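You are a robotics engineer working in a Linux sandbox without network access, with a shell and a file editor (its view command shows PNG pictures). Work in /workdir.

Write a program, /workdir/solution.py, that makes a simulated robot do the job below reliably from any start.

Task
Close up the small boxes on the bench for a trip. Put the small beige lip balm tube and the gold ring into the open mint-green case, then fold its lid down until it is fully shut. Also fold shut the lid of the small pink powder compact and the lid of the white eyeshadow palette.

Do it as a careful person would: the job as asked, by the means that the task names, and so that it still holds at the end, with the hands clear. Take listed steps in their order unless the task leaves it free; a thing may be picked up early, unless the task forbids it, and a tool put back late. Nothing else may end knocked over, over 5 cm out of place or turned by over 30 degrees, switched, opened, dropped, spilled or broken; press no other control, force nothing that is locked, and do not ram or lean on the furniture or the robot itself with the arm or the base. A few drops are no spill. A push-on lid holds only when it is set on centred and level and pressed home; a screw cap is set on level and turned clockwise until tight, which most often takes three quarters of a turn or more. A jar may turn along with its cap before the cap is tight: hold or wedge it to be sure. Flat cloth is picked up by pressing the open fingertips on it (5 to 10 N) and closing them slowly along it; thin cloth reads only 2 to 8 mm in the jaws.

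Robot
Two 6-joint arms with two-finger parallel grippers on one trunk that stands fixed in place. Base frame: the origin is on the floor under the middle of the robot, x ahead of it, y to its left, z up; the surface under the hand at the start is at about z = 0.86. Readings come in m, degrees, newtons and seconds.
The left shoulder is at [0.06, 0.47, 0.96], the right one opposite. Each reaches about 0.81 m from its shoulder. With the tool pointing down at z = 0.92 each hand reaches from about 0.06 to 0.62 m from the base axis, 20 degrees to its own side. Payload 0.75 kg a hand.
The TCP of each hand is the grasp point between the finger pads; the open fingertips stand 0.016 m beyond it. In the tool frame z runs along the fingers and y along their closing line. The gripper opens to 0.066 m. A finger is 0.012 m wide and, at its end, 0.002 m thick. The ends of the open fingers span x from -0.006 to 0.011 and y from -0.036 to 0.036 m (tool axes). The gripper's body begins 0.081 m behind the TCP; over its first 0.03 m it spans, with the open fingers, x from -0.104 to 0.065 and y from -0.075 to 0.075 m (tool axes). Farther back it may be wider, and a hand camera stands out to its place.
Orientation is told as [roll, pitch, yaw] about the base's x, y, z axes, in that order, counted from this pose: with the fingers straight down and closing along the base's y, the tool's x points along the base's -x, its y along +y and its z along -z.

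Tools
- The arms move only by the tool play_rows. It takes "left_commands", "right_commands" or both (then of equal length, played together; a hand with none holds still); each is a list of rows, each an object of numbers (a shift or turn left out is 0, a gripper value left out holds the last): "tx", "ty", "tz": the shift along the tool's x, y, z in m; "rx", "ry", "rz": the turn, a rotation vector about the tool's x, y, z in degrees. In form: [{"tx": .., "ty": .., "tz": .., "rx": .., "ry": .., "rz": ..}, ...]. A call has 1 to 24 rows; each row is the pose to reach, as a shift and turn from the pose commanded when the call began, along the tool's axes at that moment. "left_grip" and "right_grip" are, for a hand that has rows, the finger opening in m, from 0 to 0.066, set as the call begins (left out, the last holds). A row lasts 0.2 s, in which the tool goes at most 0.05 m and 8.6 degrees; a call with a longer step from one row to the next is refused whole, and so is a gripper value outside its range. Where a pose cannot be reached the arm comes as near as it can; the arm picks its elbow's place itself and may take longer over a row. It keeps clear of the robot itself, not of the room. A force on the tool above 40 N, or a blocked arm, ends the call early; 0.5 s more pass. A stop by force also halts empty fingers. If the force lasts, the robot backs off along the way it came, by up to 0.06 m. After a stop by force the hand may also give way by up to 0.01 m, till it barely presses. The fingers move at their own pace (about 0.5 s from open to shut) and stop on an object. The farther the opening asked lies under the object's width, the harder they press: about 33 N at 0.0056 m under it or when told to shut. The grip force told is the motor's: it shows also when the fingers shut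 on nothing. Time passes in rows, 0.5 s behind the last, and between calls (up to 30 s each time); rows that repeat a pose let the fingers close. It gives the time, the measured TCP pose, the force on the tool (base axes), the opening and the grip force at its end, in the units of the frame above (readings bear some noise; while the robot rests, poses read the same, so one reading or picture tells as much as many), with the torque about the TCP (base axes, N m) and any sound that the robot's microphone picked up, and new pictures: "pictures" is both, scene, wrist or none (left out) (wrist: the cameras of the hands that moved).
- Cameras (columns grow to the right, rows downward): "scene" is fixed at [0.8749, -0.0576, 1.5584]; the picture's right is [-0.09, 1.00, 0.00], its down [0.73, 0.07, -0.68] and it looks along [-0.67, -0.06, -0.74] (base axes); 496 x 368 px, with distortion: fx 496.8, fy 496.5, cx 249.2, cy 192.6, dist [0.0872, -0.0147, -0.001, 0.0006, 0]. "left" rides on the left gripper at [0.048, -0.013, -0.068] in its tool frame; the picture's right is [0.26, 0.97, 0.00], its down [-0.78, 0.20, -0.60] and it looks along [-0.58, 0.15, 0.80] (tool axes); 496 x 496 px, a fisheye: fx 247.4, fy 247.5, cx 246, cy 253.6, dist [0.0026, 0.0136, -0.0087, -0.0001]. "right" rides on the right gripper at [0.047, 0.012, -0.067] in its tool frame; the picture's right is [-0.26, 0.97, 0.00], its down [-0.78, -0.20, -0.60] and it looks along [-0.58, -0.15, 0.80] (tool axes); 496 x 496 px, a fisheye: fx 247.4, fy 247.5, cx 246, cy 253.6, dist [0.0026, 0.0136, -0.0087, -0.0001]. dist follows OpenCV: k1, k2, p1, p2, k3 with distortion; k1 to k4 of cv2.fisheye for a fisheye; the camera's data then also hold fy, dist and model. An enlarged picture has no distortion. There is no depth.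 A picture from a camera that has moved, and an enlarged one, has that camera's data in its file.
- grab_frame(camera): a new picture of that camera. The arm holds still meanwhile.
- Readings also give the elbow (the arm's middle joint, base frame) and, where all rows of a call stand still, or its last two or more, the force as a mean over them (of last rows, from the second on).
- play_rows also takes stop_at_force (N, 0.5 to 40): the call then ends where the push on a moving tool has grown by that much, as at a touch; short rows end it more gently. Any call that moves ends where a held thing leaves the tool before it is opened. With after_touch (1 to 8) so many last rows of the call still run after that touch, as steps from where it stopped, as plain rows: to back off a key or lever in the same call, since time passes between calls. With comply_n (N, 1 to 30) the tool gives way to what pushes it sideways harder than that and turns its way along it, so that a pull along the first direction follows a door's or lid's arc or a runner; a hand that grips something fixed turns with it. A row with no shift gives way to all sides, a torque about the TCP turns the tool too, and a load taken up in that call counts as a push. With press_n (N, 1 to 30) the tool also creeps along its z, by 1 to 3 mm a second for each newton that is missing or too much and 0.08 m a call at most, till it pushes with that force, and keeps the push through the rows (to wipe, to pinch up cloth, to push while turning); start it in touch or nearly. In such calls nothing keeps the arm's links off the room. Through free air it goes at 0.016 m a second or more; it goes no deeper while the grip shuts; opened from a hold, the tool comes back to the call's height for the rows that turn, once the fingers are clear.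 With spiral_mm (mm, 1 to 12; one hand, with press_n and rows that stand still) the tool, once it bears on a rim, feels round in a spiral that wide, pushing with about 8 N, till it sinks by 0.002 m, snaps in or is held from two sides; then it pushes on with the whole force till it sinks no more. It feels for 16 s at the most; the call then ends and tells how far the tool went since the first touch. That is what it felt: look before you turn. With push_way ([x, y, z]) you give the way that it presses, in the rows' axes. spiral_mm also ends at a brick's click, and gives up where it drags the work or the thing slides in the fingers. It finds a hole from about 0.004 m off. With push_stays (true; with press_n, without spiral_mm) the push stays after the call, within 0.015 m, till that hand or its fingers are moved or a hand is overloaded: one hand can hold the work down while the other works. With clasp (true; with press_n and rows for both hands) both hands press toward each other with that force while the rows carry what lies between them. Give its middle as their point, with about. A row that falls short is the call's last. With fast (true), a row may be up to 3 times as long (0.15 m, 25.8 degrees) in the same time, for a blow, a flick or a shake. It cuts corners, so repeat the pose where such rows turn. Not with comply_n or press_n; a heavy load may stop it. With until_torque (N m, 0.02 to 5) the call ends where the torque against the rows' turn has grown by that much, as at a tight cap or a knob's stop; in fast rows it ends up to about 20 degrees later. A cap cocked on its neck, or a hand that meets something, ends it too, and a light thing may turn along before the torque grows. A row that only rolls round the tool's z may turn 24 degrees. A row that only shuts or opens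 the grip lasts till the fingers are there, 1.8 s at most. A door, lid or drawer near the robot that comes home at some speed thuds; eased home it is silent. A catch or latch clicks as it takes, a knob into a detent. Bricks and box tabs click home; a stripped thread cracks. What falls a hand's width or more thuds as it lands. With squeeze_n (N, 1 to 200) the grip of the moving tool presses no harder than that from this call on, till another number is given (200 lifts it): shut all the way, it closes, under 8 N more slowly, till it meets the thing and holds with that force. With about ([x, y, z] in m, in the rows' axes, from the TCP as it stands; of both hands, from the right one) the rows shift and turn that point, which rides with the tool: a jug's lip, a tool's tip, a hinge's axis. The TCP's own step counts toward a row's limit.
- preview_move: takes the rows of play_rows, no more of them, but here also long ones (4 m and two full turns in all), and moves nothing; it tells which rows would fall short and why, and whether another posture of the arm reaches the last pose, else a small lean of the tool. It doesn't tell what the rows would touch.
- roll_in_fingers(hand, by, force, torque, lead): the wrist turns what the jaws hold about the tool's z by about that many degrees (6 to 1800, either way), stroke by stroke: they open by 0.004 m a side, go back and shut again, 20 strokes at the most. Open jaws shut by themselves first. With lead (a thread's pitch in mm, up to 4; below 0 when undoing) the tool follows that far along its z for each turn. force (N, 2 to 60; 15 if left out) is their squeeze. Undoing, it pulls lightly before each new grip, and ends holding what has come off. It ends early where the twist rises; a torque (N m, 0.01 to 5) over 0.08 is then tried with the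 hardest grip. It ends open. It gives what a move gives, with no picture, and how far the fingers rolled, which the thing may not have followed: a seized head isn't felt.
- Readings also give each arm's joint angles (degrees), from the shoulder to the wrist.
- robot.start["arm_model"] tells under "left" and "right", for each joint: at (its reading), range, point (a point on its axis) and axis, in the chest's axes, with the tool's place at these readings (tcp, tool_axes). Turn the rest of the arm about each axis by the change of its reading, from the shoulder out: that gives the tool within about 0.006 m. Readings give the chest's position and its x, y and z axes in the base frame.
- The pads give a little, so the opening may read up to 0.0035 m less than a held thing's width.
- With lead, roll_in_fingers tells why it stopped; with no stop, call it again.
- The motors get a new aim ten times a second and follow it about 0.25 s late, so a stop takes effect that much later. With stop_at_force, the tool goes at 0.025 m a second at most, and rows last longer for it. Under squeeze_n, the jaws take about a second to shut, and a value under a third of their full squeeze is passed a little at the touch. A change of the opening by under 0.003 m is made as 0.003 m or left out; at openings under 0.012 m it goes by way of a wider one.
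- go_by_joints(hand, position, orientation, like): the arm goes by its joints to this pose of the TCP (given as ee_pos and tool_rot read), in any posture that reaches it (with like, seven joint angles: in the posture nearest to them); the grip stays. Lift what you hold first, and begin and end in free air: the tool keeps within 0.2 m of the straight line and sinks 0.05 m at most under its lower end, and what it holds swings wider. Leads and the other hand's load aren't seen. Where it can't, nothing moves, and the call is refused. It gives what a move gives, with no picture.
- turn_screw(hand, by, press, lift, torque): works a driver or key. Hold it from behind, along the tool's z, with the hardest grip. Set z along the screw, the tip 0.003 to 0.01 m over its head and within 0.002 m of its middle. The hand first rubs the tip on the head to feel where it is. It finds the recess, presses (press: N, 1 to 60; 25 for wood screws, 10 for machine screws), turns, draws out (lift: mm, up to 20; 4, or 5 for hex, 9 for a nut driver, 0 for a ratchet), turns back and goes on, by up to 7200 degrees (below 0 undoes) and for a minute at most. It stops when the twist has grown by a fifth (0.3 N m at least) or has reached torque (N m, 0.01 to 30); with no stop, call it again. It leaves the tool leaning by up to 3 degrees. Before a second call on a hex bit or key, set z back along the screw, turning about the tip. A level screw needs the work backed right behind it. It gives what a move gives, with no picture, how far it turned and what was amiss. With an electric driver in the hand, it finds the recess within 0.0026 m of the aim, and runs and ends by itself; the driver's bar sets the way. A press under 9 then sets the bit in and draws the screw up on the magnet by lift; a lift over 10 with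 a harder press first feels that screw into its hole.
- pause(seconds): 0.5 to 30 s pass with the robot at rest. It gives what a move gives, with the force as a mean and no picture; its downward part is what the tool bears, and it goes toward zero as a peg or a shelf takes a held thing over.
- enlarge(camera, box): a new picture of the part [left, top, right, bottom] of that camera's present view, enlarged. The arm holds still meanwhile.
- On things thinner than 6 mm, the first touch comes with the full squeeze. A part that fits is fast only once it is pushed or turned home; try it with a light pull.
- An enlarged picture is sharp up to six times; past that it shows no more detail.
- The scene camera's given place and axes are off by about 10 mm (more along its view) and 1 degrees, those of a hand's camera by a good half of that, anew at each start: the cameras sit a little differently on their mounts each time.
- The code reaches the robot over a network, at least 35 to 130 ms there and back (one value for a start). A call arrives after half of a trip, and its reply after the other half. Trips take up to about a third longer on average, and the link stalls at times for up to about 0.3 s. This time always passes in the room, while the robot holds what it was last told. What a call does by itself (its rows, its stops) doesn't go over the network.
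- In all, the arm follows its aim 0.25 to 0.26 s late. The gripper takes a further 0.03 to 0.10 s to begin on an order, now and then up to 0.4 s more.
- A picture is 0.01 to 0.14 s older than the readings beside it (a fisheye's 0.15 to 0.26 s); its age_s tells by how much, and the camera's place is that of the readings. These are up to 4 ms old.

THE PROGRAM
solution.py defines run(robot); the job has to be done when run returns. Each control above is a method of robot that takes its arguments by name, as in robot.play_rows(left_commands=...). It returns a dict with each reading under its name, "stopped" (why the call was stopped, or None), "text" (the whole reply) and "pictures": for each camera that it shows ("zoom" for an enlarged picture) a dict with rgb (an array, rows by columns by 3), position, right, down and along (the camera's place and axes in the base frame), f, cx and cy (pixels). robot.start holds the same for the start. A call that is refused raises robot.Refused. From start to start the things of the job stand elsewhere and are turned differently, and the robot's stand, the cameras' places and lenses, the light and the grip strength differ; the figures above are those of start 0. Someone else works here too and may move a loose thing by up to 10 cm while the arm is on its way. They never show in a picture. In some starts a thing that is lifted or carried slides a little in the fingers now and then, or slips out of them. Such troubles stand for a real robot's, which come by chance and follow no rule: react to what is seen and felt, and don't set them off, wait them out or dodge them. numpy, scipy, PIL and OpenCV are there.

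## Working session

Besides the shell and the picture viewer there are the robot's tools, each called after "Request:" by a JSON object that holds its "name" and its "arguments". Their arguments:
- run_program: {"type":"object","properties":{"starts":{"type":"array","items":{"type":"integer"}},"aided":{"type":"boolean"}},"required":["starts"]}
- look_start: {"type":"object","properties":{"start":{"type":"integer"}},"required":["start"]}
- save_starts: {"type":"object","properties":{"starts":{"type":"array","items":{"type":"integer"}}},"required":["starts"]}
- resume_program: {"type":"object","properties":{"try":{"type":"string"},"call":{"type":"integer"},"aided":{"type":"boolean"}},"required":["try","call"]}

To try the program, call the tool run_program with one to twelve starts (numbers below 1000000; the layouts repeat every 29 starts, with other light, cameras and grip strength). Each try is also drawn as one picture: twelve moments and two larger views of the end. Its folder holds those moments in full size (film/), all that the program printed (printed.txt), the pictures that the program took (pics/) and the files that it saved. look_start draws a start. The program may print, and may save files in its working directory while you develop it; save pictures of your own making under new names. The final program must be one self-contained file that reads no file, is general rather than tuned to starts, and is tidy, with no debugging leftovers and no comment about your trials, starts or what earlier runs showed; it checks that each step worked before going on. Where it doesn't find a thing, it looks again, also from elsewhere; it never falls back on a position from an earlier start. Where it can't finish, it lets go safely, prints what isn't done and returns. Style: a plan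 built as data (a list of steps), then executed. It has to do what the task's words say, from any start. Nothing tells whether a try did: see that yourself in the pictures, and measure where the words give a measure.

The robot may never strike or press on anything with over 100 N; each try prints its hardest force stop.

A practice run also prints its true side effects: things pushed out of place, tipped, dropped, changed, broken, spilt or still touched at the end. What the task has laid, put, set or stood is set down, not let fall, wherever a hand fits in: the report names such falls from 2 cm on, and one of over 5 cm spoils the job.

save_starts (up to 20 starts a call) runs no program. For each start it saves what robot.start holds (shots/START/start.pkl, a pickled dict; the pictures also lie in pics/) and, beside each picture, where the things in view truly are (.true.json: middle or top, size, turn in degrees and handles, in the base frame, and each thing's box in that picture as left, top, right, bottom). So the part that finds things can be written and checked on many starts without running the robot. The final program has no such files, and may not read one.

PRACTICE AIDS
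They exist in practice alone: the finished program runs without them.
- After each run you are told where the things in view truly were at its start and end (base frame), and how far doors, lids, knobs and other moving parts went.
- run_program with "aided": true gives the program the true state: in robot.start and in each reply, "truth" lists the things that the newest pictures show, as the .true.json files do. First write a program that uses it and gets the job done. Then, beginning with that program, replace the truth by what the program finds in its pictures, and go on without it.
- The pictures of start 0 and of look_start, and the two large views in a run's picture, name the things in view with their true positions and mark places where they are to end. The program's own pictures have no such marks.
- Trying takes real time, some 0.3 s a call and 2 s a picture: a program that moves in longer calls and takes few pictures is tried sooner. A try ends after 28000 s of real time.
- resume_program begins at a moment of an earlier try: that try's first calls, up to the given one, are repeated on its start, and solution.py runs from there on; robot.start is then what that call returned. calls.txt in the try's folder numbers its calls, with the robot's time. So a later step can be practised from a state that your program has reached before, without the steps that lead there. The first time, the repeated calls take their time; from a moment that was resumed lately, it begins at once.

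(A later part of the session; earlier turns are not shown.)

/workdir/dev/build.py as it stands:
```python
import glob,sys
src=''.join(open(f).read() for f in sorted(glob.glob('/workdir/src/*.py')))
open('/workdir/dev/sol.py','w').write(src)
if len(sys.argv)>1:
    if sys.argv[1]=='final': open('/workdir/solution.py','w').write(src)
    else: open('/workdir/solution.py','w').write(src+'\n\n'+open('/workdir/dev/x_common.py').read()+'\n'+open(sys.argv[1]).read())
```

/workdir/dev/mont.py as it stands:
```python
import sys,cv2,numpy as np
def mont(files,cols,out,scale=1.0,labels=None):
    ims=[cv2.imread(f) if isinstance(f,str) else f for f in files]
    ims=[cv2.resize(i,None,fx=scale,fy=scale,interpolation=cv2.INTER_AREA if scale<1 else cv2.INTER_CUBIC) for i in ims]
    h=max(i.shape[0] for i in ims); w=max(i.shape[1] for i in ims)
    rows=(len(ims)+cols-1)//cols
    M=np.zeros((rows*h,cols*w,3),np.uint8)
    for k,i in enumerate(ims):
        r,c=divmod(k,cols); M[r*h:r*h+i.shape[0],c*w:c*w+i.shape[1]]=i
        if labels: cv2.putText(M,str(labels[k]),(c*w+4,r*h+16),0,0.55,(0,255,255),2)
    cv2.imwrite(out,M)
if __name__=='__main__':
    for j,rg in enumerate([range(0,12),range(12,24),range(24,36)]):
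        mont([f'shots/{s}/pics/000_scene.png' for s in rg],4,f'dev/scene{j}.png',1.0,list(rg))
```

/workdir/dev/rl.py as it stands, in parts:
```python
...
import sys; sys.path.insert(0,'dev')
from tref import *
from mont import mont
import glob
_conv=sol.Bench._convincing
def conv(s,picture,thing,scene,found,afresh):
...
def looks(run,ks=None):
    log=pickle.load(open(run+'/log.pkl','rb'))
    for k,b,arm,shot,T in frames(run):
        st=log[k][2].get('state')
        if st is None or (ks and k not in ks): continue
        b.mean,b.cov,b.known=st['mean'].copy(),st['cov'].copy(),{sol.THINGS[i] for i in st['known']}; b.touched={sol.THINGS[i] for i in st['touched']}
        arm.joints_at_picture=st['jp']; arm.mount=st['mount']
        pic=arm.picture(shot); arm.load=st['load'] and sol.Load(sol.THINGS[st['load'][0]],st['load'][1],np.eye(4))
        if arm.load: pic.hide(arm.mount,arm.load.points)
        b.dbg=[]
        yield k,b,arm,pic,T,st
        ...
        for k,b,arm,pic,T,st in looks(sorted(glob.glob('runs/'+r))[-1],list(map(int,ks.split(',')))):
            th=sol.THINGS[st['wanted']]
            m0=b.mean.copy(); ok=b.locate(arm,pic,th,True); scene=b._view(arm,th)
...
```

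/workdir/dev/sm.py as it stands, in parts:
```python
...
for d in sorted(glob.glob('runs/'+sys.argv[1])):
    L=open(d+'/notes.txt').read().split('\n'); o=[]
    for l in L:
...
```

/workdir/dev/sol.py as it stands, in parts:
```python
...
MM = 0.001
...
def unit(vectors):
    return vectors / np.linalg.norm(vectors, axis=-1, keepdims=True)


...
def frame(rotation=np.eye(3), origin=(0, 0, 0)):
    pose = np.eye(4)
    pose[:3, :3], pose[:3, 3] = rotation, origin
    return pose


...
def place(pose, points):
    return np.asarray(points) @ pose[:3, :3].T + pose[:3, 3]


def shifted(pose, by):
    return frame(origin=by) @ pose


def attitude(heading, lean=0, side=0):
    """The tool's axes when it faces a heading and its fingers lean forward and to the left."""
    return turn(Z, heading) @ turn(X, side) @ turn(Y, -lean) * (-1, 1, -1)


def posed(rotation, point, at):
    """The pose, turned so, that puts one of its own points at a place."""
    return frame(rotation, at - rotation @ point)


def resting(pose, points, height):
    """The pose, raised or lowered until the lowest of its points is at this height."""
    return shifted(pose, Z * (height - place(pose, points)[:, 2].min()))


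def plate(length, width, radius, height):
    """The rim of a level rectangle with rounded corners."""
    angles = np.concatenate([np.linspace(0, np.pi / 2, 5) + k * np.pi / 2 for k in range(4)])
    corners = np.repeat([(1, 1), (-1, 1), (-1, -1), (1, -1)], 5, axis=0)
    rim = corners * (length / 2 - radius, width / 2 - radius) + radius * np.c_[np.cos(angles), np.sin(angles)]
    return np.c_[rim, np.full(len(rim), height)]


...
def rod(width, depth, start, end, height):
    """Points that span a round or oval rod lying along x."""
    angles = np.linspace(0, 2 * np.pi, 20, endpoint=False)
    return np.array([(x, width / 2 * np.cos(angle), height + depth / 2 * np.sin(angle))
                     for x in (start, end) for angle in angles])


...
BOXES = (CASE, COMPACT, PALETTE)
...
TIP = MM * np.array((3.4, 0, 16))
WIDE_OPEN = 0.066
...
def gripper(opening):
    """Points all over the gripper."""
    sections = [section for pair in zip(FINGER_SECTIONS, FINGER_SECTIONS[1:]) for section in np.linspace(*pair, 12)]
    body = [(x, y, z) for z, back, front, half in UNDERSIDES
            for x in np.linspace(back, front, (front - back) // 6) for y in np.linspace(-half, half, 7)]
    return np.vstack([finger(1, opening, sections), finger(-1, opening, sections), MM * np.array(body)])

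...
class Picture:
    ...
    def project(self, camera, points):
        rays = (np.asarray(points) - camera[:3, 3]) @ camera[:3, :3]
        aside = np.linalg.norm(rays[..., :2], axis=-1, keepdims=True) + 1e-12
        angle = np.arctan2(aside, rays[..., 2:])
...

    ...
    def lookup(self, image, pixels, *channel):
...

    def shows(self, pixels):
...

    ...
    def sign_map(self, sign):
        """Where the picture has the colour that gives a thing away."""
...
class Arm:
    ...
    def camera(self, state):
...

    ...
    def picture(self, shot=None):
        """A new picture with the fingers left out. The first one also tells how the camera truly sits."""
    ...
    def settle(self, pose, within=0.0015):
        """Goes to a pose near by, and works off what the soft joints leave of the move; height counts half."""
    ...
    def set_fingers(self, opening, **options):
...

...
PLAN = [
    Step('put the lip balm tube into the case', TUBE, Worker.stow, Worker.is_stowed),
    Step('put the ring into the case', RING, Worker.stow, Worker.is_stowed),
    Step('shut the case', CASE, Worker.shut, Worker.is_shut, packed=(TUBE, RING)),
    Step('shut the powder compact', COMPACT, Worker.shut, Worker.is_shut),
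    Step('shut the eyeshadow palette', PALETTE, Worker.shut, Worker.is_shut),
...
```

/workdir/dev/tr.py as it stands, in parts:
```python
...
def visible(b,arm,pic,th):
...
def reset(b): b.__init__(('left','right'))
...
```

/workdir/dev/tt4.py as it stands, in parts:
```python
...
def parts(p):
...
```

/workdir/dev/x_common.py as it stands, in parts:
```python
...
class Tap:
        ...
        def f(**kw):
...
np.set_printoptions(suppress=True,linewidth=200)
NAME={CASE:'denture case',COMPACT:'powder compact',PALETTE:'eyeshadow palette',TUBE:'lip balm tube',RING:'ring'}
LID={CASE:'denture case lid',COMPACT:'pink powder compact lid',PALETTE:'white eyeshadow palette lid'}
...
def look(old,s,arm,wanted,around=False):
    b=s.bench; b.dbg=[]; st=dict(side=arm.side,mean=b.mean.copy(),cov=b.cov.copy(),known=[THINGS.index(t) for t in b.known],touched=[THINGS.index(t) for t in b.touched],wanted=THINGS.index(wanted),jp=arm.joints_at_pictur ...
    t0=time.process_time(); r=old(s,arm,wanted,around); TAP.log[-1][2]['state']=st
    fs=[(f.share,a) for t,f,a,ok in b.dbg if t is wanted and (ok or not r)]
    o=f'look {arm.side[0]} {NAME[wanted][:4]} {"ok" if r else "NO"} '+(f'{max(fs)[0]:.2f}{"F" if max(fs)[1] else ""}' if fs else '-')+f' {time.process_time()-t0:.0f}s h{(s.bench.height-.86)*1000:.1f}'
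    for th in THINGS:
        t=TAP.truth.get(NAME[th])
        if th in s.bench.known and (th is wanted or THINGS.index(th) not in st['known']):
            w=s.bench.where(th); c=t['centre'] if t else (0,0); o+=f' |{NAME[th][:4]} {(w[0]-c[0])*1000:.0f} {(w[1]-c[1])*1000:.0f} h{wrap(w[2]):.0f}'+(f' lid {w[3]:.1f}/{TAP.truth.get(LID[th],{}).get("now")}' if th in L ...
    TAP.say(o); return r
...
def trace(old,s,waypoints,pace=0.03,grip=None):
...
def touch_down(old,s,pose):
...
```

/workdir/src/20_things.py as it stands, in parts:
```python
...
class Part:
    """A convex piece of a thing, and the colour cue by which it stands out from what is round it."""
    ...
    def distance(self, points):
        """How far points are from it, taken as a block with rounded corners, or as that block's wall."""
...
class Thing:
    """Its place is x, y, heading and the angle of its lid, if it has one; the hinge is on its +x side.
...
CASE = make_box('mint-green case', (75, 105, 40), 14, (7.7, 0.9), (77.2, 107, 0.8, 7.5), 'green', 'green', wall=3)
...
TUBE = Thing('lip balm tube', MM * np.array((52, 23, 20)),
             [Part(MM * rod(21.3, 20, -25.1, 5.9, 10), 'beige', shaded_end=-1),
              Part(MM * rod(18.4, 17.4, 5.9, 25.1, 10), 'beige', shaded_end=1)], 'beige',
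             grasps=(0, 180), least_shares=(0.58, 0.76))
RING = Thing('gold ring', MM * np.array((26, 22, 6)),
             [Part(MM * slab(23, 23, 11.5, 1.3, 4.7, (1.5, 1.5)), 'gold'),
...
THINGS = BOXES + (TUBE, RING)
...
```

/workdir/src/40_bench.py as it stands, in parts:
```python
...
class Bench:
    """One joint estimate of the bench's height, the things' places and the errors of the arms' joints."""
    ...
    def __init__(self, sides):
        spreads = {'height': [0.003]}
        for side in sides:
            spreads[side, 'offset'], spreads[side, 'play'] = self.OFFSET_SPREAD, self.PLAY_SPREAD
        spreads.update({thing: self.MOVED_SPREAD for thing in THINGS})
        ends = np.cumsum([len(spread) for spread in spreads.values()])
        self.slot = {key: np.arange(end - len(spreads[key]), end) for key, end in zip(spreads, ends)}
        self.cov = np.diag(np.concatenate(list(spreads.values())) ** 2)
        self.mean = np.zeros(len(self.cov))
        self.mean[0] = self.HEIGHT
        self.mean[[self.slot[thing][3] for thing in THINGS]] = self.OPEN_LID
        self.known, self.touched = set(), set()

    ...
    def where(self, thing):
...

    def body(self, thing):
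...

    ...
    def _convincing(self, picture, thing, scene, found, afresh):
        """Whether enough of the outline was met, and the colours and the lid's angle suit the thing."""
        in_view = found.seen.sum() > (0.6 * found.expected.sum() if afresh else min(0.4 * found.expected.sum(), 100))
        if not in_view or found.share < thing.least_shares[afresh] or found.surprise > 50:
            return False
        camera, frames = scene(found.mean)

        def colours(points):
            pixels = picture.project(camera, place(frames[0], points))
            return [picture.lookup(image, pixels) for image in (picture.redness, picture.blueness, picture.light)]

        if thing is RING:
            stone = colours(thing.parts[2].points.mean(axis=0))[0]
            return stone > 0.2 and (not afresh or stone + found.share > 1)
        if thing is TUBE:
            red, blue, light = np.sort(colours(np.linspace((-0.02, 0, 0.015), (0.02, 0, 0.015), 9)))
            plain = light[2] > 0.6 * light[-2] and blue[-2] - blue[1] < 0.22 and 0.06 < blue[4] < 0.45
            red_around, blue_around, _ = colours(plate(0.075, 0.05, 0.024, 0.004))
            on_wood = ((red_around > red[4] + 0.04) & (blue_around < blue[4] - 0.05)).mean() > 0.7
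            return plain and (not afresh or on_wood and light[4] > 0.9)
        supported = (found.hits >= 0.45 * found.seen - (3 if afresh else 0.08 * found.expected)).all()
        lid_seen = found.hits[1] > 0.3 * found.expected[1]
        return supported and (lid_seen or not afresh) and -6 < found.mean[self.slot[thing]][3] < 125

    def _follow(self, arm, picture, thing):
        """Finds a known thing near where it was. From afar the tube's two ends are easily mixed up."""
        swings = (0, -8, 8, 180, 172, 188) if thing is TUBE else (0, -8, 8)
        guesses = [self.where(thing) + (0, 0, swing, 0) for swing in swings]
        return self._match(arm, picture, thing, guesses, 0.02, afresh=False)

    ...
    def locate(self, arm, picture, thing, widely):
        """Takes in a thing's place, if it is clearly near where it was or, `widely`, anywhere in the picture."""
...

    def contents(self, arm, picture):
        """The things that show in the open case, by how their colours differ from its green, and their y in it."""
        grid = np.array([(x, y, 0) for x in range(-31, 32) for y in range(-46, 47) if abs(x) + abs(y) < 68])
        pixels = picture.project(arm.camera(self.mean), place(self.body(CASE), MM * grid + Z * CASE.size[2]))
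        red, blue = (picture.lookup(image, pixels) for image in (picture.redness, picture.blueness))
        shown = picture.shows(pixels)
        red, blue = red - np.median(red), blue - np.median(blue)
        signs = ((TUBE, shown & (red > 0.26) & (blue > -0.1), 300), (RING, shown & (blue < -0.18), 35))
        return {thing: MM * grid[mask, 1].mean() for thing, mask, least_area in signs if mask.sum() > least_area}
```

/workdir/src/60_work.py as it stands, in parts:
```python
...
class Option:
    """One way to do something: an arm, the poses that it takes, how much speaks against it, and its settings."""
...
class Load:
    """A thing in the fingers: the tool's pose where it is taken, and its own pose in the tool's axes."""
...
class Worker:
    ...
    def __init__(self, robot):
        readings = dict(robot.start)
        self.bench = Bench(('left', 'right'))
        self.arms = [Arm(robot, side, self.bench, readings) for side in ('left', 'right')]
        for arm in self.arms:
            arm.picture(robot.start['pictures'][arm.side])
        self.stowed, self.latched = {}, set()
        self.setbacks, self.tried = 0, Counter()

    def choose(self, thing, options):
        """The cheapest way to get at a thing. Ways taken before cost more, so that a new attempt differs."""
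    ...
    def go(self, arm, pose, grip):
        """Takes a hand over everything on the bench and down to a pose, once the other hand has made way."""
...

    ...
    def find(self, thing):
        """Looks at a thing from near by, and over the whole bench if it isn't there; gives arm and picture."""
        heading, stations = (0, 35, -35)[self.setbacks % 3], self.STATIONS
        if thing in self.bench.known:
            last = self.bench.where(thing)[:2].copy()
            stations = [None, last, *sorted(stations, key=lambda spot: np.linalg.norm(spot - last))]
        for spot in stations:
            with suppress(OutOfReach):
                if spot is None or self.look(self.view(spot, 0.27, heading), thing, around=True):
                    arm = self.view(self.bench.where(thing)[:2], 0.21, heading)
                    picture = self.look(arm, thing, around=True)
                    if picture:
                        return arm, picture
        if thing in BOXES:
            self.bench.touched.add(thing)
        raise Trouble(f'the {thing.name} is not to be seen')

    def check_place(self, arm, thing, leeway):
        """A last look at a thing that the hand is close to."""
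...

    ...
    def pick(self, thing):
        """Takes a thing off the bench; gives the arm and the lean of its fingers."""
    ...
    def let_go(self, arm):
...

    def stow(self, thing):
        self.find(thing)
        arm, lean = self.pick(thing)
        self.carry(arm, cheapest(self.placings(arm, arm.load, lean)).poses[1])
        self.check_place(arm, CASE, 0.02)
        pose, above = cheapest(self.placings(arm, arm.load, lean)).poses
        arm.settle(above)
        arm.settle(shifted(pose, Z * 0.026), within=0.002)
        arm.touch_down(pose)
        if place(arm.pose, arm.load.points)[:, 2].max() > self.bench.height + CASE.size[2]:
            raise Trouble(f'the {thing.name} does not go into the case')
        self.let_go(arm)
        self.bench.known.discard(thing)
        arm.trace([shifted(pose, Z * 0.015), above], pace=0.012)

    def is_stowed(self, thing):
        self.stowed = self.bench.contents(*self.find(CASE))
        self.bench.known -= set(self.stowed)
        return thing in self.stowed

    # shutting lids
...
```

View /workdir/dev/m.png

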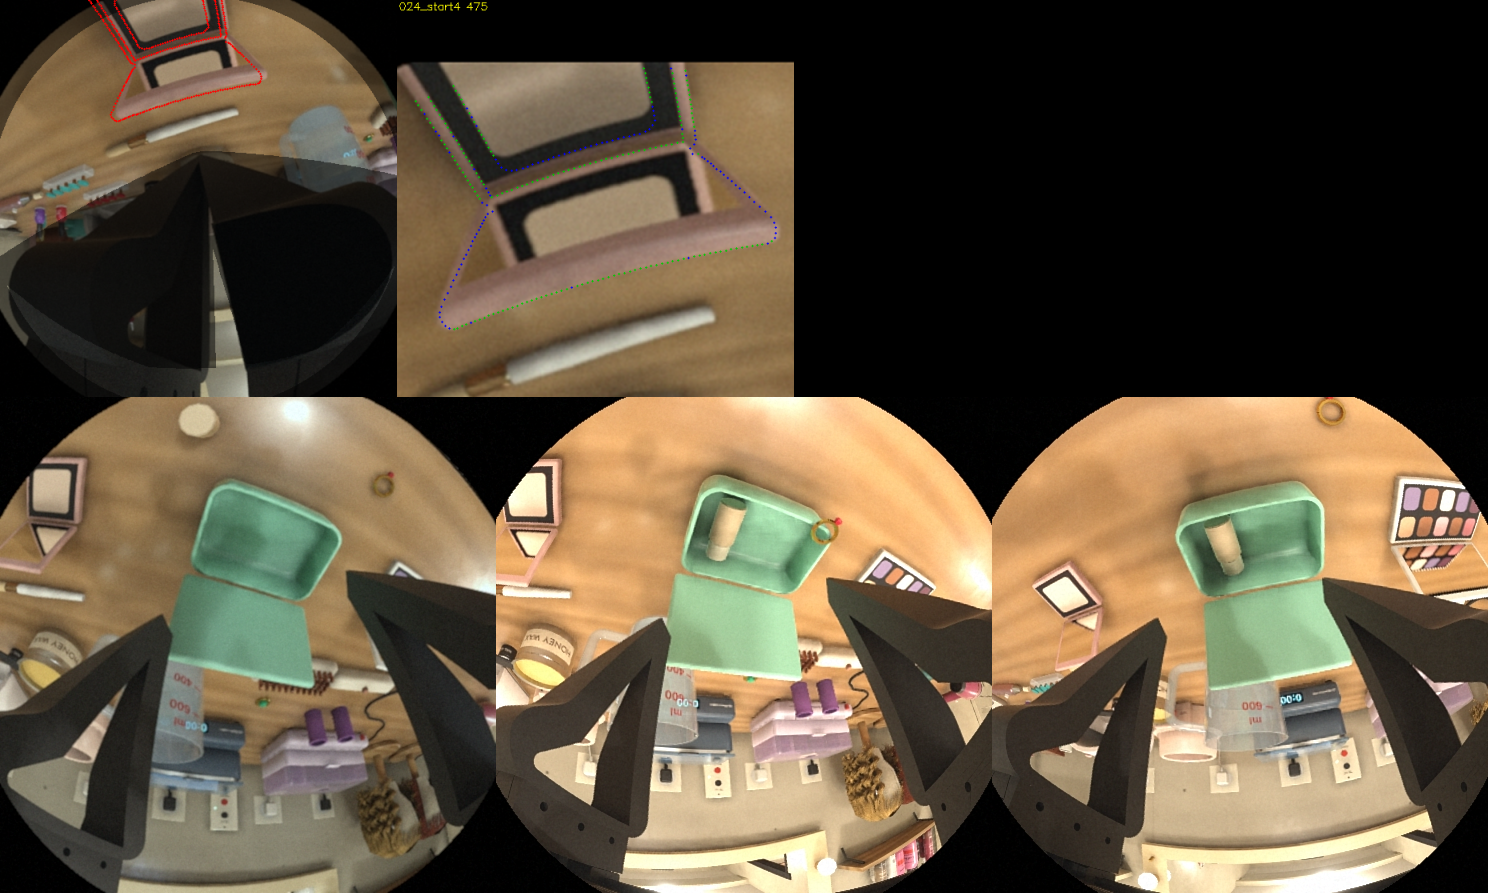

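```bash
cd /workdir; cp -r src /tmp/src_024; python3 - <<'E'
def sub(p,a,b):
    s=open(p).read(); assert s.count(a)==1,(p,a); open(p,'w').write(s.replace(a,b))
sub('src/20_things.py',"RING = Thing(","""UPENDED_TUBE = Thing('lip balm tube', MM * np.array((21, 21, 52)),
                     [Part(MM * rod(20.3, 20.3, 0, 50.2, 0)[:, ::-1], 'beige')], 'beige')
RING = Thing(""")
p='src/40_bench.py'
sub(p,"spreads.update({thing: self.MOVED_SPREAD for thing in THINGS})","spreads.update({thing: self.MOVED_SPREAD for thing in (*THINGS, UPENDED_TUBE)})")
sub(p,"""        self.mean[[self.slot[thing][3] for thing in THINGS]] = self.OPEN_LID
""","""        self.mean[[self.slot[thing][3] for thing in (*THINGS, UPENDED_TUBE)]] = self.OPEN_LID
""")
sub(p,"""        if thing is TUBE:
            red, blue, light = np.sort(colours(np.linspace((-0.02, 0, 0.015), (0.02, 0, 0.015), 9)))
""","""        if thing in (TUBE, UPENDED_TUBE):
            back = np.linspace((-0.38, 0, 1), (0.38, 0, 1), 9) * thing.size - Z * 0.005
            red, blue, light = np.sort(colours(back))
""")
sub(p,"colours(plate(0.075, 0.05, 0.024, 0.004))","colours(plate(thing.size[0] + 0.025, 0.05, 0.023, 0.004))")
sub(p,"""        guesses = [self.where(thing) + (0, 0, swing, 0) for swing in swings]
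""","""        lifts = (0, -5, 5) if thing in self.touched else (0,)
        guesses = [self.where(thing) + (0, 0, swing, lift) for swing, lift in product(swings, lifts)]
""")
s=open(p).read(); i=s.index("    def contents(")
s=s[:i]+'''    def contents(self, arm, picture):
        """What shows in the open case, by how its colour differs from the green.

        Gives the things that lie inside, with their y in the case, and the points of the rim that are covered.
        """
        grid = MM * np.array(list(product(range(-37, 38), range(-52, 53), [0])))
        rim = CASE.parts[0].distance(grid + Z * 0.02) < -0.0008
        inside = (np.abs(grid) < (0.0315, 0.0465, 1)).all(axis=1) & (np.abs(grid).sum(axis=1) < 0.0675)
        pixels = picture.project(arm.camera(self.mean), place(self.body(CASE), grid + Z * CASE.size[2]))
        red, blue = (picture.lookup(image, pixels) for image in (picture.redness, picture.blueness))
        red, blue, shown = red - np.median(red[inside]), blue - np.median(blue[inside]), picture.shows(pixels)
        signs = ((TUBE, (red > 0.26) & (blue > -0.1), 300), (RING, blue < -0.18, 35))
        things = {thing: grid[mask & inside & shown, 1].mean()
                  for thing, mask, least_area in signs if (mask & inside & shown).sum() > least_area}
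        return things, grid[rim & shown & (red > 0.3)]
'''
open(p,'w').write(s)
E
python3 dev/build.py; cat > dev/rimtest.py <<'E'
import sys; sys.path.insert(0,'dev')
from rl import *
import re
N=[]
for run in sorted(sum((glob.glob('runs/'+a) for a in sys.argv[1:]),[])):
    L=open(run+'/notes.txt').read().split('\n'); ks={int(l[1:l.index(']')]):l for l in L if 'contents' in l}
    for k,b,arm,pic,T,st in looks(run,list(ks)):
        n=len(st['mean']); fresh=sol.Bench(('left','right')); fresh.mean[:n]=st['mean']; fresh.cov[:n,:n]=st['cov']; b.mean,b.cov=fresh.mean,fresh.cov
        b.locate(arm,pic,sol.CASE,True); th,cov=b.contents(arm,pic); N.append(len(cov))
        if len(cov)>3 or len(th)!=ks[k].count(':'): print(run[5:],k,len(cov),(cov.mean(0)*1000).round(),[t.name for t in th],ks[k][-40:])
print(np.bincount(N)[:12],len(N))
E
export OMP_NUM_THREADS=1 OPENBLAS_NUM_THREADS=1; python3 dev/rimtest.py '019*' '020*' '021*' > /tmp/a1.txt 2>&1 & python3 dev/rimtest.py '022*' '023*' '024*' > /tmp/a2.txt 2>&1; wait; tail -n 25 /tmp/a1.txt /tmp/a2.txt
```

```text
==> /tmp/a1.txt <==
021_start101 41 8 [ 34. -24.   0.] ['lip balm tube'] [41]   contents {'lip balm tube': 18}
021_start101 81 11 [34. -5.  0.] ['lip balm tube', 'gold ring'] tents {'lip balm tube': 17, 'ring': -16}
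021_start102 40 177 [22. 18.  0.] ['lip balm tube'] [40]   contents {'lip balm tube': 19}
021_start102 87 150 [26. 13.  0.] ['lip balm tube', 'gold ring'] tents {'lip balm tube': 16, 'ring': -18}
021_start103 8 10 [35. 16.  0.] [] [8]   contents {}
021_start103 40 8 [35. 16.  0.] ['lip balm tube'] [40]   contents {'lip balm tube': -18}
021_start103 44 39 [35. 17.  0.] ['lip balm tube'] [44]   contents {'lip balm tube': -18}
021_start103 80 9 [33. 16.  0.] ['lip balm tube', 'gold ring'] tents {'lip balm tube': -16, 'ring': 17}
021_start41 11 6 [31. 48.  0.] [] [11]   contents {}
021_start41 46 25 [31. 24.  0.] [] [46]   contents {}
021_start41 87 11 [ 8. 40.  0.] ['lip balm tube'] [87]   contents {'lip balm tube': -24}
021_start41 123 12 [33. 21.  0.] ['lip balm tube', 'gold ring'] tents {'lip balm tube': -17, 'ring': 16}
021_start43 7 5 [-7. 48.  0.] [] [7]   contents {}
021_start43 40 8 [31. 12.  0.] ['lip balm tube'] [40]   contents {'lip balm tube': 18}
021_start43 44 125 [ 4. -8.  0.] ['lip balm tube'] [44]   contents {'lip balm tube': 18}
021_start43 85 177 [20. 18.  0.] ['lip balm tube', 'gold ring'] tents {'lip balm tube': 16, 'ring': -16}
021_start51 7 14 [34.  7.  0.] [] [7]   contents {}
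021_start51 41 7 [32.  8.  0.] ['lip balm tube'] [41]   contents {'lip balm tube': 15}
021_start51 45 108 [ 6. 19.  0.] ['lip balm tube'] [45]   contents {'lip balm tube': 14}
021_start51 81 15 [33. 14.  0.] ['lip balm tube', 'gold ring'] tents {'lip balm tube': 17, 'ring': -18}
021_start58 7 34 [35. -8.  0.] [] [7]   contents {}
021_start58 43 38 [35. -1.  0.] ['lip balm tube'] [43]   contents {'lip balm tube': 17}
021_start58 47 32 [34. -2.  0.] ['lip balm tube'] [47]   contents {'lip balm tube': 17}
021_start58 86 34 [34.  5.  0.] ['lip balm tube', 'gold ring'] tents {'lip balm tube': 16, 'ring': -16}
[0 0 2 3 1 2 1 3 6 1 3 2] 81

==> /tmp/a2.txt <==
024_start1 7 7 [35.  6.  0.] [] [7]   contents {}
024_start1 34 4 [35. 43.  0.] ['lip balm tube'] [34]   contents {'lip balm tube': 14}
024_start1 38 152 [23. 20.  0.] ['lip balm tube'] [38]   contents {'lip balm tube': 19}
024_start1 66 11 [34. 28.  0.] ['lip balm tube'] [66]   contents {'lip balm tube': 14}
024_start1 98 121 [16. 29.  0.] ['lip balm tube', 'gold ring'] tents {'lip balm tube': 12, 'ring': -25}
024_start2 8 10 [35.  3.  0.] [] [8]   contents {}
024_start2 55 6 [24. 30.  0.] [] [55]   contents {}
024_start3 7 127 [2. 4. 0.] [] [7]   contents {}
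024_start3 35 10 [10. 38.  0.] [] [35]   contents {}
024_start3 73 95 [ 0. 42.  0.] ['lip balm tube'] [73]   contents {'lip balm tube': 11}
024_start4 11 168 [6. 1. 0.] [] [11]   contents {}
024_start4 57 10 [34. -9.  0.] [] [57]   contents {}
024_start4 111 9 [ 34. -14.   0.] [] [111]   contents {}
024_start4 166 18 [32. 29.  0.] [] [166]   contents {}
024_start4 226 6 [34. 31.  0.] [] [226]   contents {}
024_start4 278 10 [ 35. -10.   0.] [] [278]   contents {}
024_start4 333 26 [33. 12.  0.] [] [333]   contents {}
024_start4 387 7 [33. 20.  0.] [] [387]   contents {}
024_start4 392 30 [31. 23.  0.] [] [392]   contents {}
024_start4 456 6 [34. 30.  0.] ['gold ring'] [456]   contents {'ring': -24}
024_start5 7 18 [ 33. -19.   0.] [] [7]   contents {}
024_start5 37 18 [ 4. 48.  0.] ['lip balm tube'] [37]   contents {'lip balm tube': -29}
024_start5 41 9 [ 32. -18.   0.] ['lip balm tube'] [41]   contents {'lip balm tube': -20}
024_start5 72 22 [-0. 42.  0.] ['lip balm tube', 'gold ring'] tents {'lip balm tube': -28, 'ring': 36}
[8 1 2 0 2 0 4 3 0 4 6 1] 77
```

```bash
cd /workdir; cat > dev/rimtest.py <<'E'
import sys; sys.path.insert(0,'dev')
from rl import *
from itertools import product
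N=[]; MM=.001; Z=sol.Z; CASE=sol.CASE
grid = MM * np.array(list(product(range(-50, 51), range(-65, 66), [0])))
solid=sol.replace(CASE.parts[0],wall=np.inf); d=solid.distance(grid+Z*.02); out=(d>0)&(d<0.011)
for run in sorted(sum((glob.glob('runs/'+a) for a in sys.argv[1:]),[])):
    L=open(run+'/notes.txt').read().split('\n'); ks={int(l[1:l.index(']')]):l for l in L if 'contents' in l and ('ring' in l)}
    if not ks: continue
    for k,b,arm,pic,T,st in looks(run,list(ks)):
        n=len(st['mean']); fresh=sol.Bench(('left','right')); fresh.mean[:n]=st['mean']; fresh.cov[:n,:n]=st['cov']; b.mean,b.cov=fresh.mean,fresh.cov
        b.locate(arm,pic,sol.CASE,True)
        px=pic.project(arm.camera(b.mean),sol.place(b.body(CASE),grid+Z*.04)); bl=pic.lookup(pic.blueness,px); sh=pic.shows(px)&out
        bl=bl-np.median(bl[sh])
        print(run[5:],k,[int((sh&(bl<t)).sum()) for t in (-.12,-.18,-.24,-.3)],int((sh&pic.lookup(pic.sign_map('gold'),px)).sum()))
E
export OMP_NUM_THREADS=1 OPENBLAS_NUM_THREADS=1; python3 dev/rimtest.py '019*' '020*' '021*' > /tmp/a1.txt 2>&1 & python3 dev/rimtest.py '022*' '023*' '024*' > /tmp/a2.txt 2>&1; wait; cat /tmp/a1.txt /tmp/a2.txt | paste - - | column -t
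```

```text
bash: column: command not found
```

```bash
cd /workdir; cat /tmp/a1.txt /tmp/a2.txt | paste - - 
```

```text
019_start1 76 [0, 0, 0, 0] 0	019_start10 104 [0, 0, 0, 0] 0
019_start4 101 [0, 0, 0, 0] 0	019_start6 81 [0, 0, 0, 0] 0
019_start8 81 [0, 0, 0, 0] 0	019_start9 85 [0, 0, 0, 0] 0
020_start12 93 [0, 0, 0, 0] 0	020_start13 82 [0, 0, 0, 0] 0
020_start14 83 [0, 0, 0, 0] 0	020_start15 79 [0, 0, 0, 0] 0
020_start17 77 [0, 0, 0, 0] 0	020_start19 104 [0, 0, 0, 0] 1
021_start100 80 [0, 0, 0, 0] 0	021_start101 81 [7, 0, 0, 0] 0
021_start102 87 [0, 0, 0, 0] 0	021_start103 80 [0, 0, 0, 0] 0
021_start41 123 [0, 0, 0, 0] 0	021_start43 85 [3, 0, 0, 0] 0
021_start51 81 [1, 0, 0, 0] 0	021_start58 86 [0, 0, 0, 0] 0
022_start14 92 [1, 0, 0, 0] 3	022_start51 80 [191, 0, 0, 0] 0
022_start58 83 [0, 0, 0, 0] 0	023_start200 101 [0, 0, 0, 0] 0
023_start201 85 [0, 0, 0, 0] 4	023_start202 84 [0, 0, 0, 0] 0
023_start203 79 [0, 0, 0, 0] 34	023_start204 83 [0, 0, 0, 0] 9
023_start205 108 [0, 0, 0, 0] 2	023_start206 82 [248, 0, 0, 0] 0
023_start207 119 [0, 0, 0, 0] 39	024_start1 98 [0, 0, 0, 0] 0
024_start2 166 [0, 0, 0, 0] 0	024_start3 106 [0, 0, 0, 0] 36
024_start4 456 [0, 0, 0, 0] 0	024_start5 72 [135, 105, 88, 69] 102
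```

```bash
cd /workdir; python3 - <<'E'
def sub(p,a,b):
    s=open(p).read(); assert s.count(a)==1,(p,a); open(p,'w').write(s.replace(a,b))
p='src/40_bench.py'
s=open(p).read(); i=s.index("    def contents(")
s=s[:i]+'''    def _at_rim(self, arm, picture, start, end):
        """Points level with the case's rim and this far out from it, and how much redder and bluer than usual."""
        grid = MM * np.array(list(product(range(-50, 51), range(-65, 66), [0])))
        outward = replace(CASE.parts[0], wall=np.inf).distance(grid + Z * CASE.size[2] / 2)
        pixels = picture.project(arm.camera(self.mean), place(self.body(CASE), grid + Z * CASE.size[2]))
        keep = (start < outward) & (outward < end) & picture.shows(pixels)
        red, blue = (picture.lookup(image, pixels[keep]) for image in (picture.redness, picture.blueness))
        return grid[keep], red - np.median(red), blue - np.median(blue)

    def contents(self, arm, picture):
        """The things that show in the open case, by how their colours differ from its green, and their y in it."""
        points, red, blue = self._at_rim(arm, picture, -np.inf, -0.0065)
        signs = ((TUBE, (red > 0.26) & (blue > -0.1), 300), (RING, blue < -0.18, 35))
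        return {thing: points[mask, 1].mean() for thing, mask, least_area in signs if mask.sum() > least_area}

    def overhang(self, arm, picture):
        """Where gold hangs out over the case's rim, in the case's axes; None if it doesn't."""
        points, _, blue = self._at_rim(arm, picture, 0, 0.011)
        gold = points[blue < -0.22]
        return gold.mean(axis=0) if len(gold) > 20 else None
'''
open(p,'w').write(s)
p='src/60_work.py'
sub(p,"self.stowed, self.latched = {}, set()","self.stowed, self.overhang, self.latched = {}, None, set()")
sub(p,'''    def stow(self, thing):
        self.find(thing)
        arm, lean = self.pick(thing)
''','''    def lay_flat(self, thing):
        """Takes a thing that has come to stand on end by its middle, and lays it down on the spot."""
        def way(heading, lean):
            middle = place(self.bench.body(thing), Z * thing.size[2] / 2)
            taken, laid = (posed(attitude(heading, lean - by), TIP - Z * 0.008, middle) for by in (0, 60))
            load = Load(thing, self.bench.body(thing), taken)
            return [taken @ frame(origin=Z * -0.06), taken, resting(laid, load.points, self.bench.height)]

        self.find(thing)
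        options = []
        for arm, *how in product(self.arms, range(-120, 121, 20), (50, 60)):
            crowding = sum(self.crowding(pose, gripper(WIDE_OPEN), but=thing) for pose in way(*how))
            options.append(Option(arm, way(*how), (how[0] / 90) ** 2 + crowding, tuple(how)))
        choice = self.choose(thing, options)
        arm = choice.arm
        self.go(arm, choice.poses[0], WIDE_OPEN)
        self.check_place(arm, thing, 0.02)
        _, taken, laid = way(*choice.how)
        arm.settle(taken, within=0.002)
        arm.set_fingers(0, squeeze_n=15)
        arm.trace([shifted(taken, Z * 0.015), shifted(laid, Z * 0.02)], pace=0.012)
        self.bench.known.discard(thing)
        arm.touch_down(laid)
        self.let_go(arm)

    def brush_in(self, spot):
        """Pushes what lies across the case's rim, and hangs out at this spot, back over the wall."""
        def stroke(heading):
            core = CASE.size / 2 - CASE.parts[0].radius
            way = spot + Z * CASE.size[2] + np.outer((-0.02, 0.004), unit(np.clip(spot, -core, core) - spot))
            return [posed(attitude(heading, 12), TIP, point) for point in place(self.bench.body(CASE), way)]

        options = [Option(arm, stroke(heading), self.crowding(stroke(heading)[0], gripper(0), but=RING), (heading,))
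                   for arm, heading in product(self.arms, (0, 45, -45, 90, -90))]
        choice = self.choose(RING, options)
        self.go(choice.arm, shifted(choice.poses[0], Z * 0.05), 0)
        self.check_place(choice.arm, CASE, 0.02)
        start, end = stroke(*choice.how)
        choice.arm.settle(start)
        choice.arm.trace([end, shifted(end, Z * 0.03)], pace=0.005)

    def stow(self, thing):
        if self.overhang is not None:
            return self.brush_in(self.overhang)
        try:
            self.find(thing)
        except Trouble:
            if thing is not TUBE:
                raise
            return self.lay_flat(UPENDED_TUBE)
        arm, lean = self.pick(thing)
''')
sub(p,'''        self.stowed = self.bench.contents(*self.find(CASE))
        self.bench.known -= set(self.stowed)
        return thing in self.stowed
''','''        view = self.find(CASE)
        self.stowed = self.bench.contents(*view)
        self.bench.known -= set(self.stowed)
        self.overhang = self.bench.overhang(*view) if RING in self.stowed else None
        if self.overhang is not None:
            del self.stowed[RING]
        return thing in self.stowed
''')
# a thing that was looked for everywhere in vain is no longer an obstacle at its old place
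sub(p,'''        if thing in BOXES:
            self.bench.touched.add(thing)
''','''        self.bench.known.discard(thing)
        if thing in BOXES:
            self.bench.touched.add(thing)
''')
sub('dev/x_common.py',"TUBE:'lip balm tube',RING:'ring'}","TUBE:'lip balm tube',RING:'ring',UPENDED_TUBE:'lip balm tube'}\nALL=THINGS+(UPENDED_TUBE,)")
s=open('dev/x_common.py').read().replace('THINGS.index','ALL.index').replace('for th in THINGS','for th in ALL'); open('dev/x_common.py','w').write(s)
sub('dev/rl.py',"        b.mean,b.cov,b.known=st['mean'].copy(),st['cov'].copy(),{sol.THINGS[i] for i in st['known']}; b.touched={sol.THINGS[i] for i in st['touched']}",
"        reset(b); n=len(st['mean']); b.mean[:n]=st['mean']; b.cov[:n,:n]=st['cov']; b.known={ALL[i] for i in st['known']}; b.touched={ALL[i] for i in st['touched']}")
sub('dev/rl.py',"th=sol.THINGS[st['wanted']]","th=ALL[st['wanted']]")
sub('dev/rl.py',"_conv=sol","ALL=sol.THINGS+(sol.UPENDED_TUBE,)\nfrom tr import reset\n_conv=sol")
E
python3 dev/build.py; cat > dev/uptest.py <<'E'
import sys; sys.path.insert(0,'dev')
from rl import *
U=sol.UPENDED_TUBE
for run in sorted(sum((glob.glob('runs/'+a) for a in sys.argv[1:]),[])):
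    o=run[5:]
    for k,b,arm,pic,T,st in looks(run):
        if k>200: break
        t=T.get('lip balm tube'); up=t and t['centre'][2]>.882 and not arm.load
        b.dbg=[]; ok=b.locate(arm,pic,U,True)
        if up:
            w=b.where(U).copy(); c=np.array(t['centre'][:2]); b.mean[b.slot[U][:2]]=c; vis=visible(b,arm,pic,U)
            sh=[round(float(f.share),2) for _,f,a,r in b.dbg if np.linalg.norm(f.mean[b.slot[U][:2]]-c)<.02]
            if vis>.5 or ok: o+=f' {k}:{"ok" if ok else "miss"}{((w[:2]-c)*1000).round() if ok else ""}{max(sh,default=None)}'
        elif ok: o+=f' {k}:FALSE{b.where(U)[:2].round(2)}{max(f.share for _,f,a,r in b.dbg if r):.2f}'
    print(o,flush=True)
E
sed -i 's/^from tref import \*/from tref import *\nfrom tr import visible/' dev/rl.py
export OMP_NUM_THREADS=1 OPENBLAS_NUM_THREADS=1; python3 dev/uptest.py '024*4' '024*[23]' > /tmp/a1.txt 2>&1 & python3 dev/uptest.py '023*[0357]' > /tmp/a2.txt 2>&1; wait; cat /tmp/a1.txt /tmp/a2.txt
```

```text
024_start2
024_start3
024_start4 57:ok[-5.  4.]0.82 61:ok[-6.  2.]0.72 65:miss0.64 68:missNone 71:missNone 87:missNone 111:ok[-7.  1.]0.77 116:ok[-4. -0.]0.73 120:ok[-3. -0.]0.78 123:ok[-3.  2.]0.91 126:ok[-4.  2.]0.78 130:missNone 138:missNone 166:ok[-4. -1.]0.8 171:ok[-6.  3.]0.83 175:ok[-5.  2.]0.83 178:ok[-4.  3.]0.8 181:miss0.96 184:ok[-7.  2.]0.74 189:ok[-7.  4.]0.81 193:miss0.5
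023_start200
023_start203
023_start205
023_start207
```

```bash
cd /workdir; cat > dev/mkresume.py <<'E'
"""mkresume.py RUN: a dev file that lets the program begin in the middle of that run"""
import sys,pickle,json,numpy as np
st=pickle.load(open(f'runs/{sys.argv[1]}/log.pkl','rb'))[0][2]
keep={k:st[k] for k in ('arm_model','chest axes','chest position')}
open('dev/x2.py','w').write('KEEP='+json.dumps(keep,default=lambda a:np.asarray(a).tolist())+'''
_run2=run
def run(robot):
    class R:
        Refused=robot.Refused
        def __getattr__(s,n): return getattr(robot,n)
    r=R(); st={**KEEP,**robot.pause(seconds=0.5)}
    st['pictures']={h:robot.grab_frame(camera=h)['pictures'][h] for h in ('left','right')}
    r.start=st; PLAN[:]=PLAN[:int('''+sys.argv[2]+''')]; _run2(r)
''')
E
python3 dev/mkresume.py 024_start4 1; python3 dev/build.py dev/x2.py; sed -n '54,59p' runs/024_start4/calls.txt | cut -c1-110; sed -n '69,74p' runs/024_start5/calls.txt | cut -c1-110
```

```text
54 112.5 s play_rows
55 114.7 s play_rows
56 115.5 s play_rows
57 115.5 s grab_frame
58 116.6 s play_rows
59 118.6 s play_rows
69 133.0 s play_rows
70 134.9 s play_rows
71 135.7 s play_rows
72 135.8 s grab_frame
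73 137.5 s play_rows
74 139.9 s play_rows
```

Request:
{"name": "resume_program", "arguments": {"try": "024_start4", "call": 56, "aided": true}}

```text
start 4: the program crashed; ended at 116 s after 0 calls; force stops 0; side effects: none; picture: runs/025_start4/film.png
truly, at the start (base frame, m): lip balm tube middle [0.25, -0.082, 0.87], turned -90.0 degrees; denture case middle [0.35, 0.0, 0.88], turned -90.0 degrees; ring middle [0.258, 0.08, 0.863], turned -90.0 degrees; denture case lid middle [0.398, 0.0, 0.938], turned to 100.0 degrees (shut 0.0, open 105.0); pink powder compact lid middle [0.389, -0.2, 0.901], turned to 100.0 degrees (shut 0.0, open 115.0); white eyeshadow palette lid middle [0.394, 0.2, 0.905], turned to 100.0 degrees (shut 0.0, open 115.0); eyeshadow palette middle [0.35, 0.2, 0.865], turned -90.0 degrees; powder compact middle [0.35, -0.2, 0.865], turned -90.0 degrees; gel brush middle [0.475, -0.245, 0.865], turned -86.0 degrees; straightening brush middle [0.5, 0.175, 0.877], turned -84.0 degrees; measuring jug middle [0.518, -0.071, 0.925], turned -120.0 degrees; honey wax tin middle [0.571, -0.244, 0.89], turned -110.0 degrees; pendant middle [0.605, 0.11, 0.864], turned 82.0 degrees; nail tip stand middle [0.5, -0.42, 0.873], turned -90.0 degrees; heated roller middle [0.6, 0.27, 0.891], turned -90.0 degrees; heated roller middle [0.62, 0.22, 0.891], turned -90.0 degrees
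truly, at the end (base frame, m): lip balm tube middle [0.277, -0.074, 0.886], turned 104.0 degrees; denture case middle [0.35, 0.0, 0.88], turned -90.0 degrees; ring middle [0.258, 0.08, 0.863], turned -90.0 degrees; denture case lid middle [0.398, 0.0, 0.938], turned to 100.0 degrees (shut 0.0, open 105.0); pink powder compact lid middle [0.389, -0.2, 0.901], turned to 100.0 degrees (shut 0.0, open 115.0); white eyeshadow palette lid middle [0.394, 0.2, 0.905], turned to 100.0 degrees (shut 0.0, open 115.0); measuring jug middle [0.518, -0.071, 0.925], turned -120.0 degrees; powder compact middle [0.35, -0.2, 0.865], turned -90.0 degrees; eyeshadow palette middle [0.35, 0.2, 0.865], turned -90.0 degrees; straightening brush middle [0.5, 0.175, 0.877], turned -84.0 degrees; gel brush middle [0.475, -0.245, 0.865], turned -86.0 degrees; curling wand middle [0.495, 0.535, 0.877], turned 93.0 degrees; straightening brush switch middle [0.494, 0.23, 0.89], slid to 0.0 (shut 0.0, open 0.012); pendant middle [0.605, 0.11, 0.864], turned 82.0 degrees; honey wax tin middle [0.571, -0.244, 0.89], turned -110.0 degrees; heated roller middle [0.62, 0.22, 0.891], turned -90.0 degrees
truly, parts that move: denture case lid turns from 0 (shut) to 105 (open) degrees: 100 at the start, 100 to 100 on the way, 100 at the end; pink powder compact lid turns from 0 (shut) to 115 (open) degrees: 100 at the start, 100 to 100 on the way, 100 at the end; white eyeshadow palette lid turns from 0 (shut) to 115 (open) degrees: 100 at the start, 100 to 100 on the way, 100 at the end; ultrasonic start button slides from 0 (shut) to 3 (open) mm: -0 at the start, -0 to -0 on the way, -0 at the end; straightening brush switch slides from 0 (shut) to 12 (open) mm: 0 at the start, 0 to 0 on the way, 0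 at the end

          ~~~~~~~~~~~~~~^^^^^^^^^^^^^^^
  File "<frozen runpy>", line 294, in run_path
  File "<frozen runpy>", line 98, in _run_module_code
  File "<frozen runpy>", line 88, in _run_code
  File "solution.py", line 1400, in <module>
    KEEP={"arm_model": {"left": {"at": [59.73, 9.83, 0.0, 72.37, 0.0, 98.47, 59.64], "range": [[-175.0, 175.0], [-104.0, 70.0], [0.0, 0.0], [2.0, 178.0], [-175.0, 175.0], [-105.0, 126.0], [-175.0, 175.0]], "point": [[0.06, 0.47, -0.048], [0.06, 0.47, 0.0], [0.06, 0.47, 0.0], [0.1154, 0.3751, 0.2854], [0.2153, 0.2039, 0.3125], [0.2652, 0.1184, 0.3261], [0.2646, 0.1194, 0.2214]], "axis": [[0.0, 0.0, -1.0], [0.8637, 0.504, 0.0], [0.0, 0.0, 0.0], [0.8637, 0.504, 0.0], [-0.4994, 0.8557, -0.1356], [0.8637, 0.504, 0.0001], [0.0059, -0.0103, 0.9999]], "slides": [false, false, false, false, false, false, false], "tcp": [0.2641, 0.1204, 0.1264], "tool_axes": [[-1.0, 0.0007, 0.0051], [0.0008, 0.9999, 0.0103], [-0.0051, 0.0103, -0.9999]]}, "right": {"at": [50.11, 8.55, 0.0, 66.84, -0.01, 105.16, 49.99], "range": [[-175.0, 175.0], [-104.0, 70.0], [0.0, 0.0], [2.0, 178.0], [-175.0, 175.0], [-105.0, 126.0], [-175.0, 175.0]], "point": [[0.06, -0.47, -0.0481], [0.06, -0.47, 0.0], [0.06, -0.47, 0.0], [0.1264, -0.3906, 0.2878], [0.2505, -0.2421, 0.3382], [0.3126, -0.1678, 0.3634], [0.3119, -0.1686, 0.2587]], "axis": [[0.0, 0.0, 1.0], [-0.7672, 0.6414, 0.0], [0.0, 0.0, 0.0], [-0.7672, 0.6414, 0.0], [0.6206, 0.7425, 0.2521], [-0.7672, 0.6414, -0.0001], [-0.0061, -0.0075, -1.0]], "slides": [false, false, false, false, false, false, false], "tcp": [0.3114, -0.1694, 0.1637], "tool_axes": [[-1.0, -0.0011, 0.0053], [-0.0012, 1.0, -0.0075], [-0.0053, -0.0075, -1.0]]}}, "chest axes": [[1.0, -0.0002, 0.0], [0.0002, 1.0, 0.0], [0.0, 0.0, 1.0]], "chest position":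 [0.0, 0.0002, 0.96]}
                                                                                                                                                                                                                                                                                                                                                                                                                                                                                                                                                                                 ^^^^^
NameError: name 'false' is not defined. Did you mean: 'False'?
```

```bash
cd /workdir; sed -i "s/'KEEP='+json.dumps(keep,default=lambda a:np.asarray(a).tolist())/'KEEP='+repr(json.loads(json.dumps(keep,default=lambda a:np.asarray(a).tolist())))/" dev/mkresume.py; python3 dev/mkresume.py 024_start4 1; python3 dev/build.py dev/x2.py; python3 -c "import runpy; runpy.run_path('solution.py')"
```

```text
(no output)
```

Request:
{"name": "resume_program", "arguments": {"try": "024_start4", "call": 56, "aided": true}}

```text
start 4: the program ran to its end; ended at 1015 s after 461 calls; force stops 0; side effects: none; picture: runs/026_start4/film.png
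truly, at the start (base frame, m): lip balm tube middle [0.25, -0.082, 0.87], turned -90.0 degrees; denture case middle [0.35, 0.0, 0.88], turned -90.0 degrees; ring middle [0.258, 0.08, 0.863], turned -90.0 degrees; denture case lid middle [0.398, 0.0, 0.938], turned to 100.0 degrees (shut 0.0, open 105.0); pink powder compact lid middle [0.389, -0.2, 0.901], turned to 100.0 degrees (shut 0.0, open 115.0); white eyeshadow palette lid middle [0.394, 0.2, 0.905], turned to 100.0 degrees (shut 0.0, open 115.0); eyeshadow palette middle [0.35, 0.2, 0.865], turned -90.0 degrees; powder compact middle [0.35, -0.2, 0.865], turned -90.0 degrees; gel brush middle [0.475, -0.245, 0.865], turned -86.0 degrees; straightening brush middle [0.5, 0.175, 0.877], turned -84.0 degrees; measuring jug middle [0.518, -0.071, 0.925], turned -120.0 degrees; honey wax tin middle [0.571, -0.244, 0.89], turned -110.0 degrees; pendant middle [0.605, 0.11, 0.864], turned 82.0 degrees; nail tip stand middle [0.5, -0.42, 0.873], turned -90.0 degrees; heated roller middle [0.6, 0.27, 0.891], turned -90.0 degrees; heated roller middle [0.62, 0.22, 0.891], turned -90.0 degrees
truly, at the end (base frame, m): lip balm tube middle [0.277, -0.074, 0.886], turned 104.0 degrees; denture case middle [0.35, 0.0, 0.88], turned -90.0 degrees; ring middle [0.258, 0.08, 0.863], turned -90.0 degrees; denture case lid middle [0.398, 0.0, 0.938], turned to 100.0 degrees (shut 0.0, open 105.0); pink powder compact lid middle [0.389, -0.2, 0.901], turned to 100.0 degrees (shut 0.0, open 115.0); white eyeshadow palette lid middle [0.394, 0.2, 0.905], turned to 100.0 degrees (shut 0.0, open 115.0); curling wand switch middle [0.498, 0.483, 0.896], slid to -0.0 (shut 0.0, open 0.012); nail tip stand middle [0.5, -0.42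, 0.873], turned -90.0 degrees; curling wand middle [0.495, 0.535, 0.877], turned 93.0 degrees; buffing bit middle [0.503, -0.505, 0.871], turned to 0.0 degrees (shut 0.0, open 360.0); eyeshadow palette middle [0.35, 0.2, 0.865], turned -90.0 degrees; powder compact middle [0.35, -0.2, 0.865], turned -90.0 degrees; nail buffer middle [0.489, -0.585, 0.872], turned 80.0 degrees; gel brush middle [0.475, -0.245, 0.865], turned -86.0 degrees; straightening brush switch middle [0.494, 0.23, 0.89], slid to 0.0 (shut 0.0, open 0.012); nail tip stand middle [0.59, -0.41, 0.873], turned -86.0 degrees
truly, parts that move: denture case lid turns from 0 (shut) to 105 (open) degrees: 100 at the start, 100 to 100 on the way, 100 at the end; pink powder compact lid turns from 0 (shut) to 115 (open) degrees: 100 at the start, 100 to 100 on the way, 100 at the end; white eyeshadow palette lid turns from 0 (shut) to 115 (open) degrees: 100 at the start, 100 to 100 on the way, 100 at the end; straightening brush switch slides from 0 (shut) to 12 (open) mm: 0 at the start, 0 to 0 on the way, 0 at the end; wax warmer dial turns from 0 (shut) to 140 (open) degrees: 0 at the start, 0 to 0 on the way, 0 at the end; ultrasonic start button slides from 0 (shut) to 3 (open) mm: -0 at the start, -0 to -0 on the way, -0 at the end; buffing bit turns from 0 (shut) to 360 (open) degrees: 0 at the start, 0 to 0 on the way, 0 at the end; nail buffer switch slides from 0 (shut) to 12 (open) mm: 0 at the start, 0 to 0 on the way, 0 at the end
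put the lip balm tube into the case: the lip balm tube is not where it was
put the lip balm tube into the case: the lip balm tube is not where it was
put the lip balm tube into the case: the lip balm tube is not where it was
put the lip balm tube into the case: the lip balm tube is not where it was
put the lip balm tube into the case: the lip balm tube is not where it was
put the lip balm tube into the case: the lip balm tube is not where it was
put the lip balm tube into the case: the lip balm tube is not where it was
Not done: put the lip balm tube into the case
```

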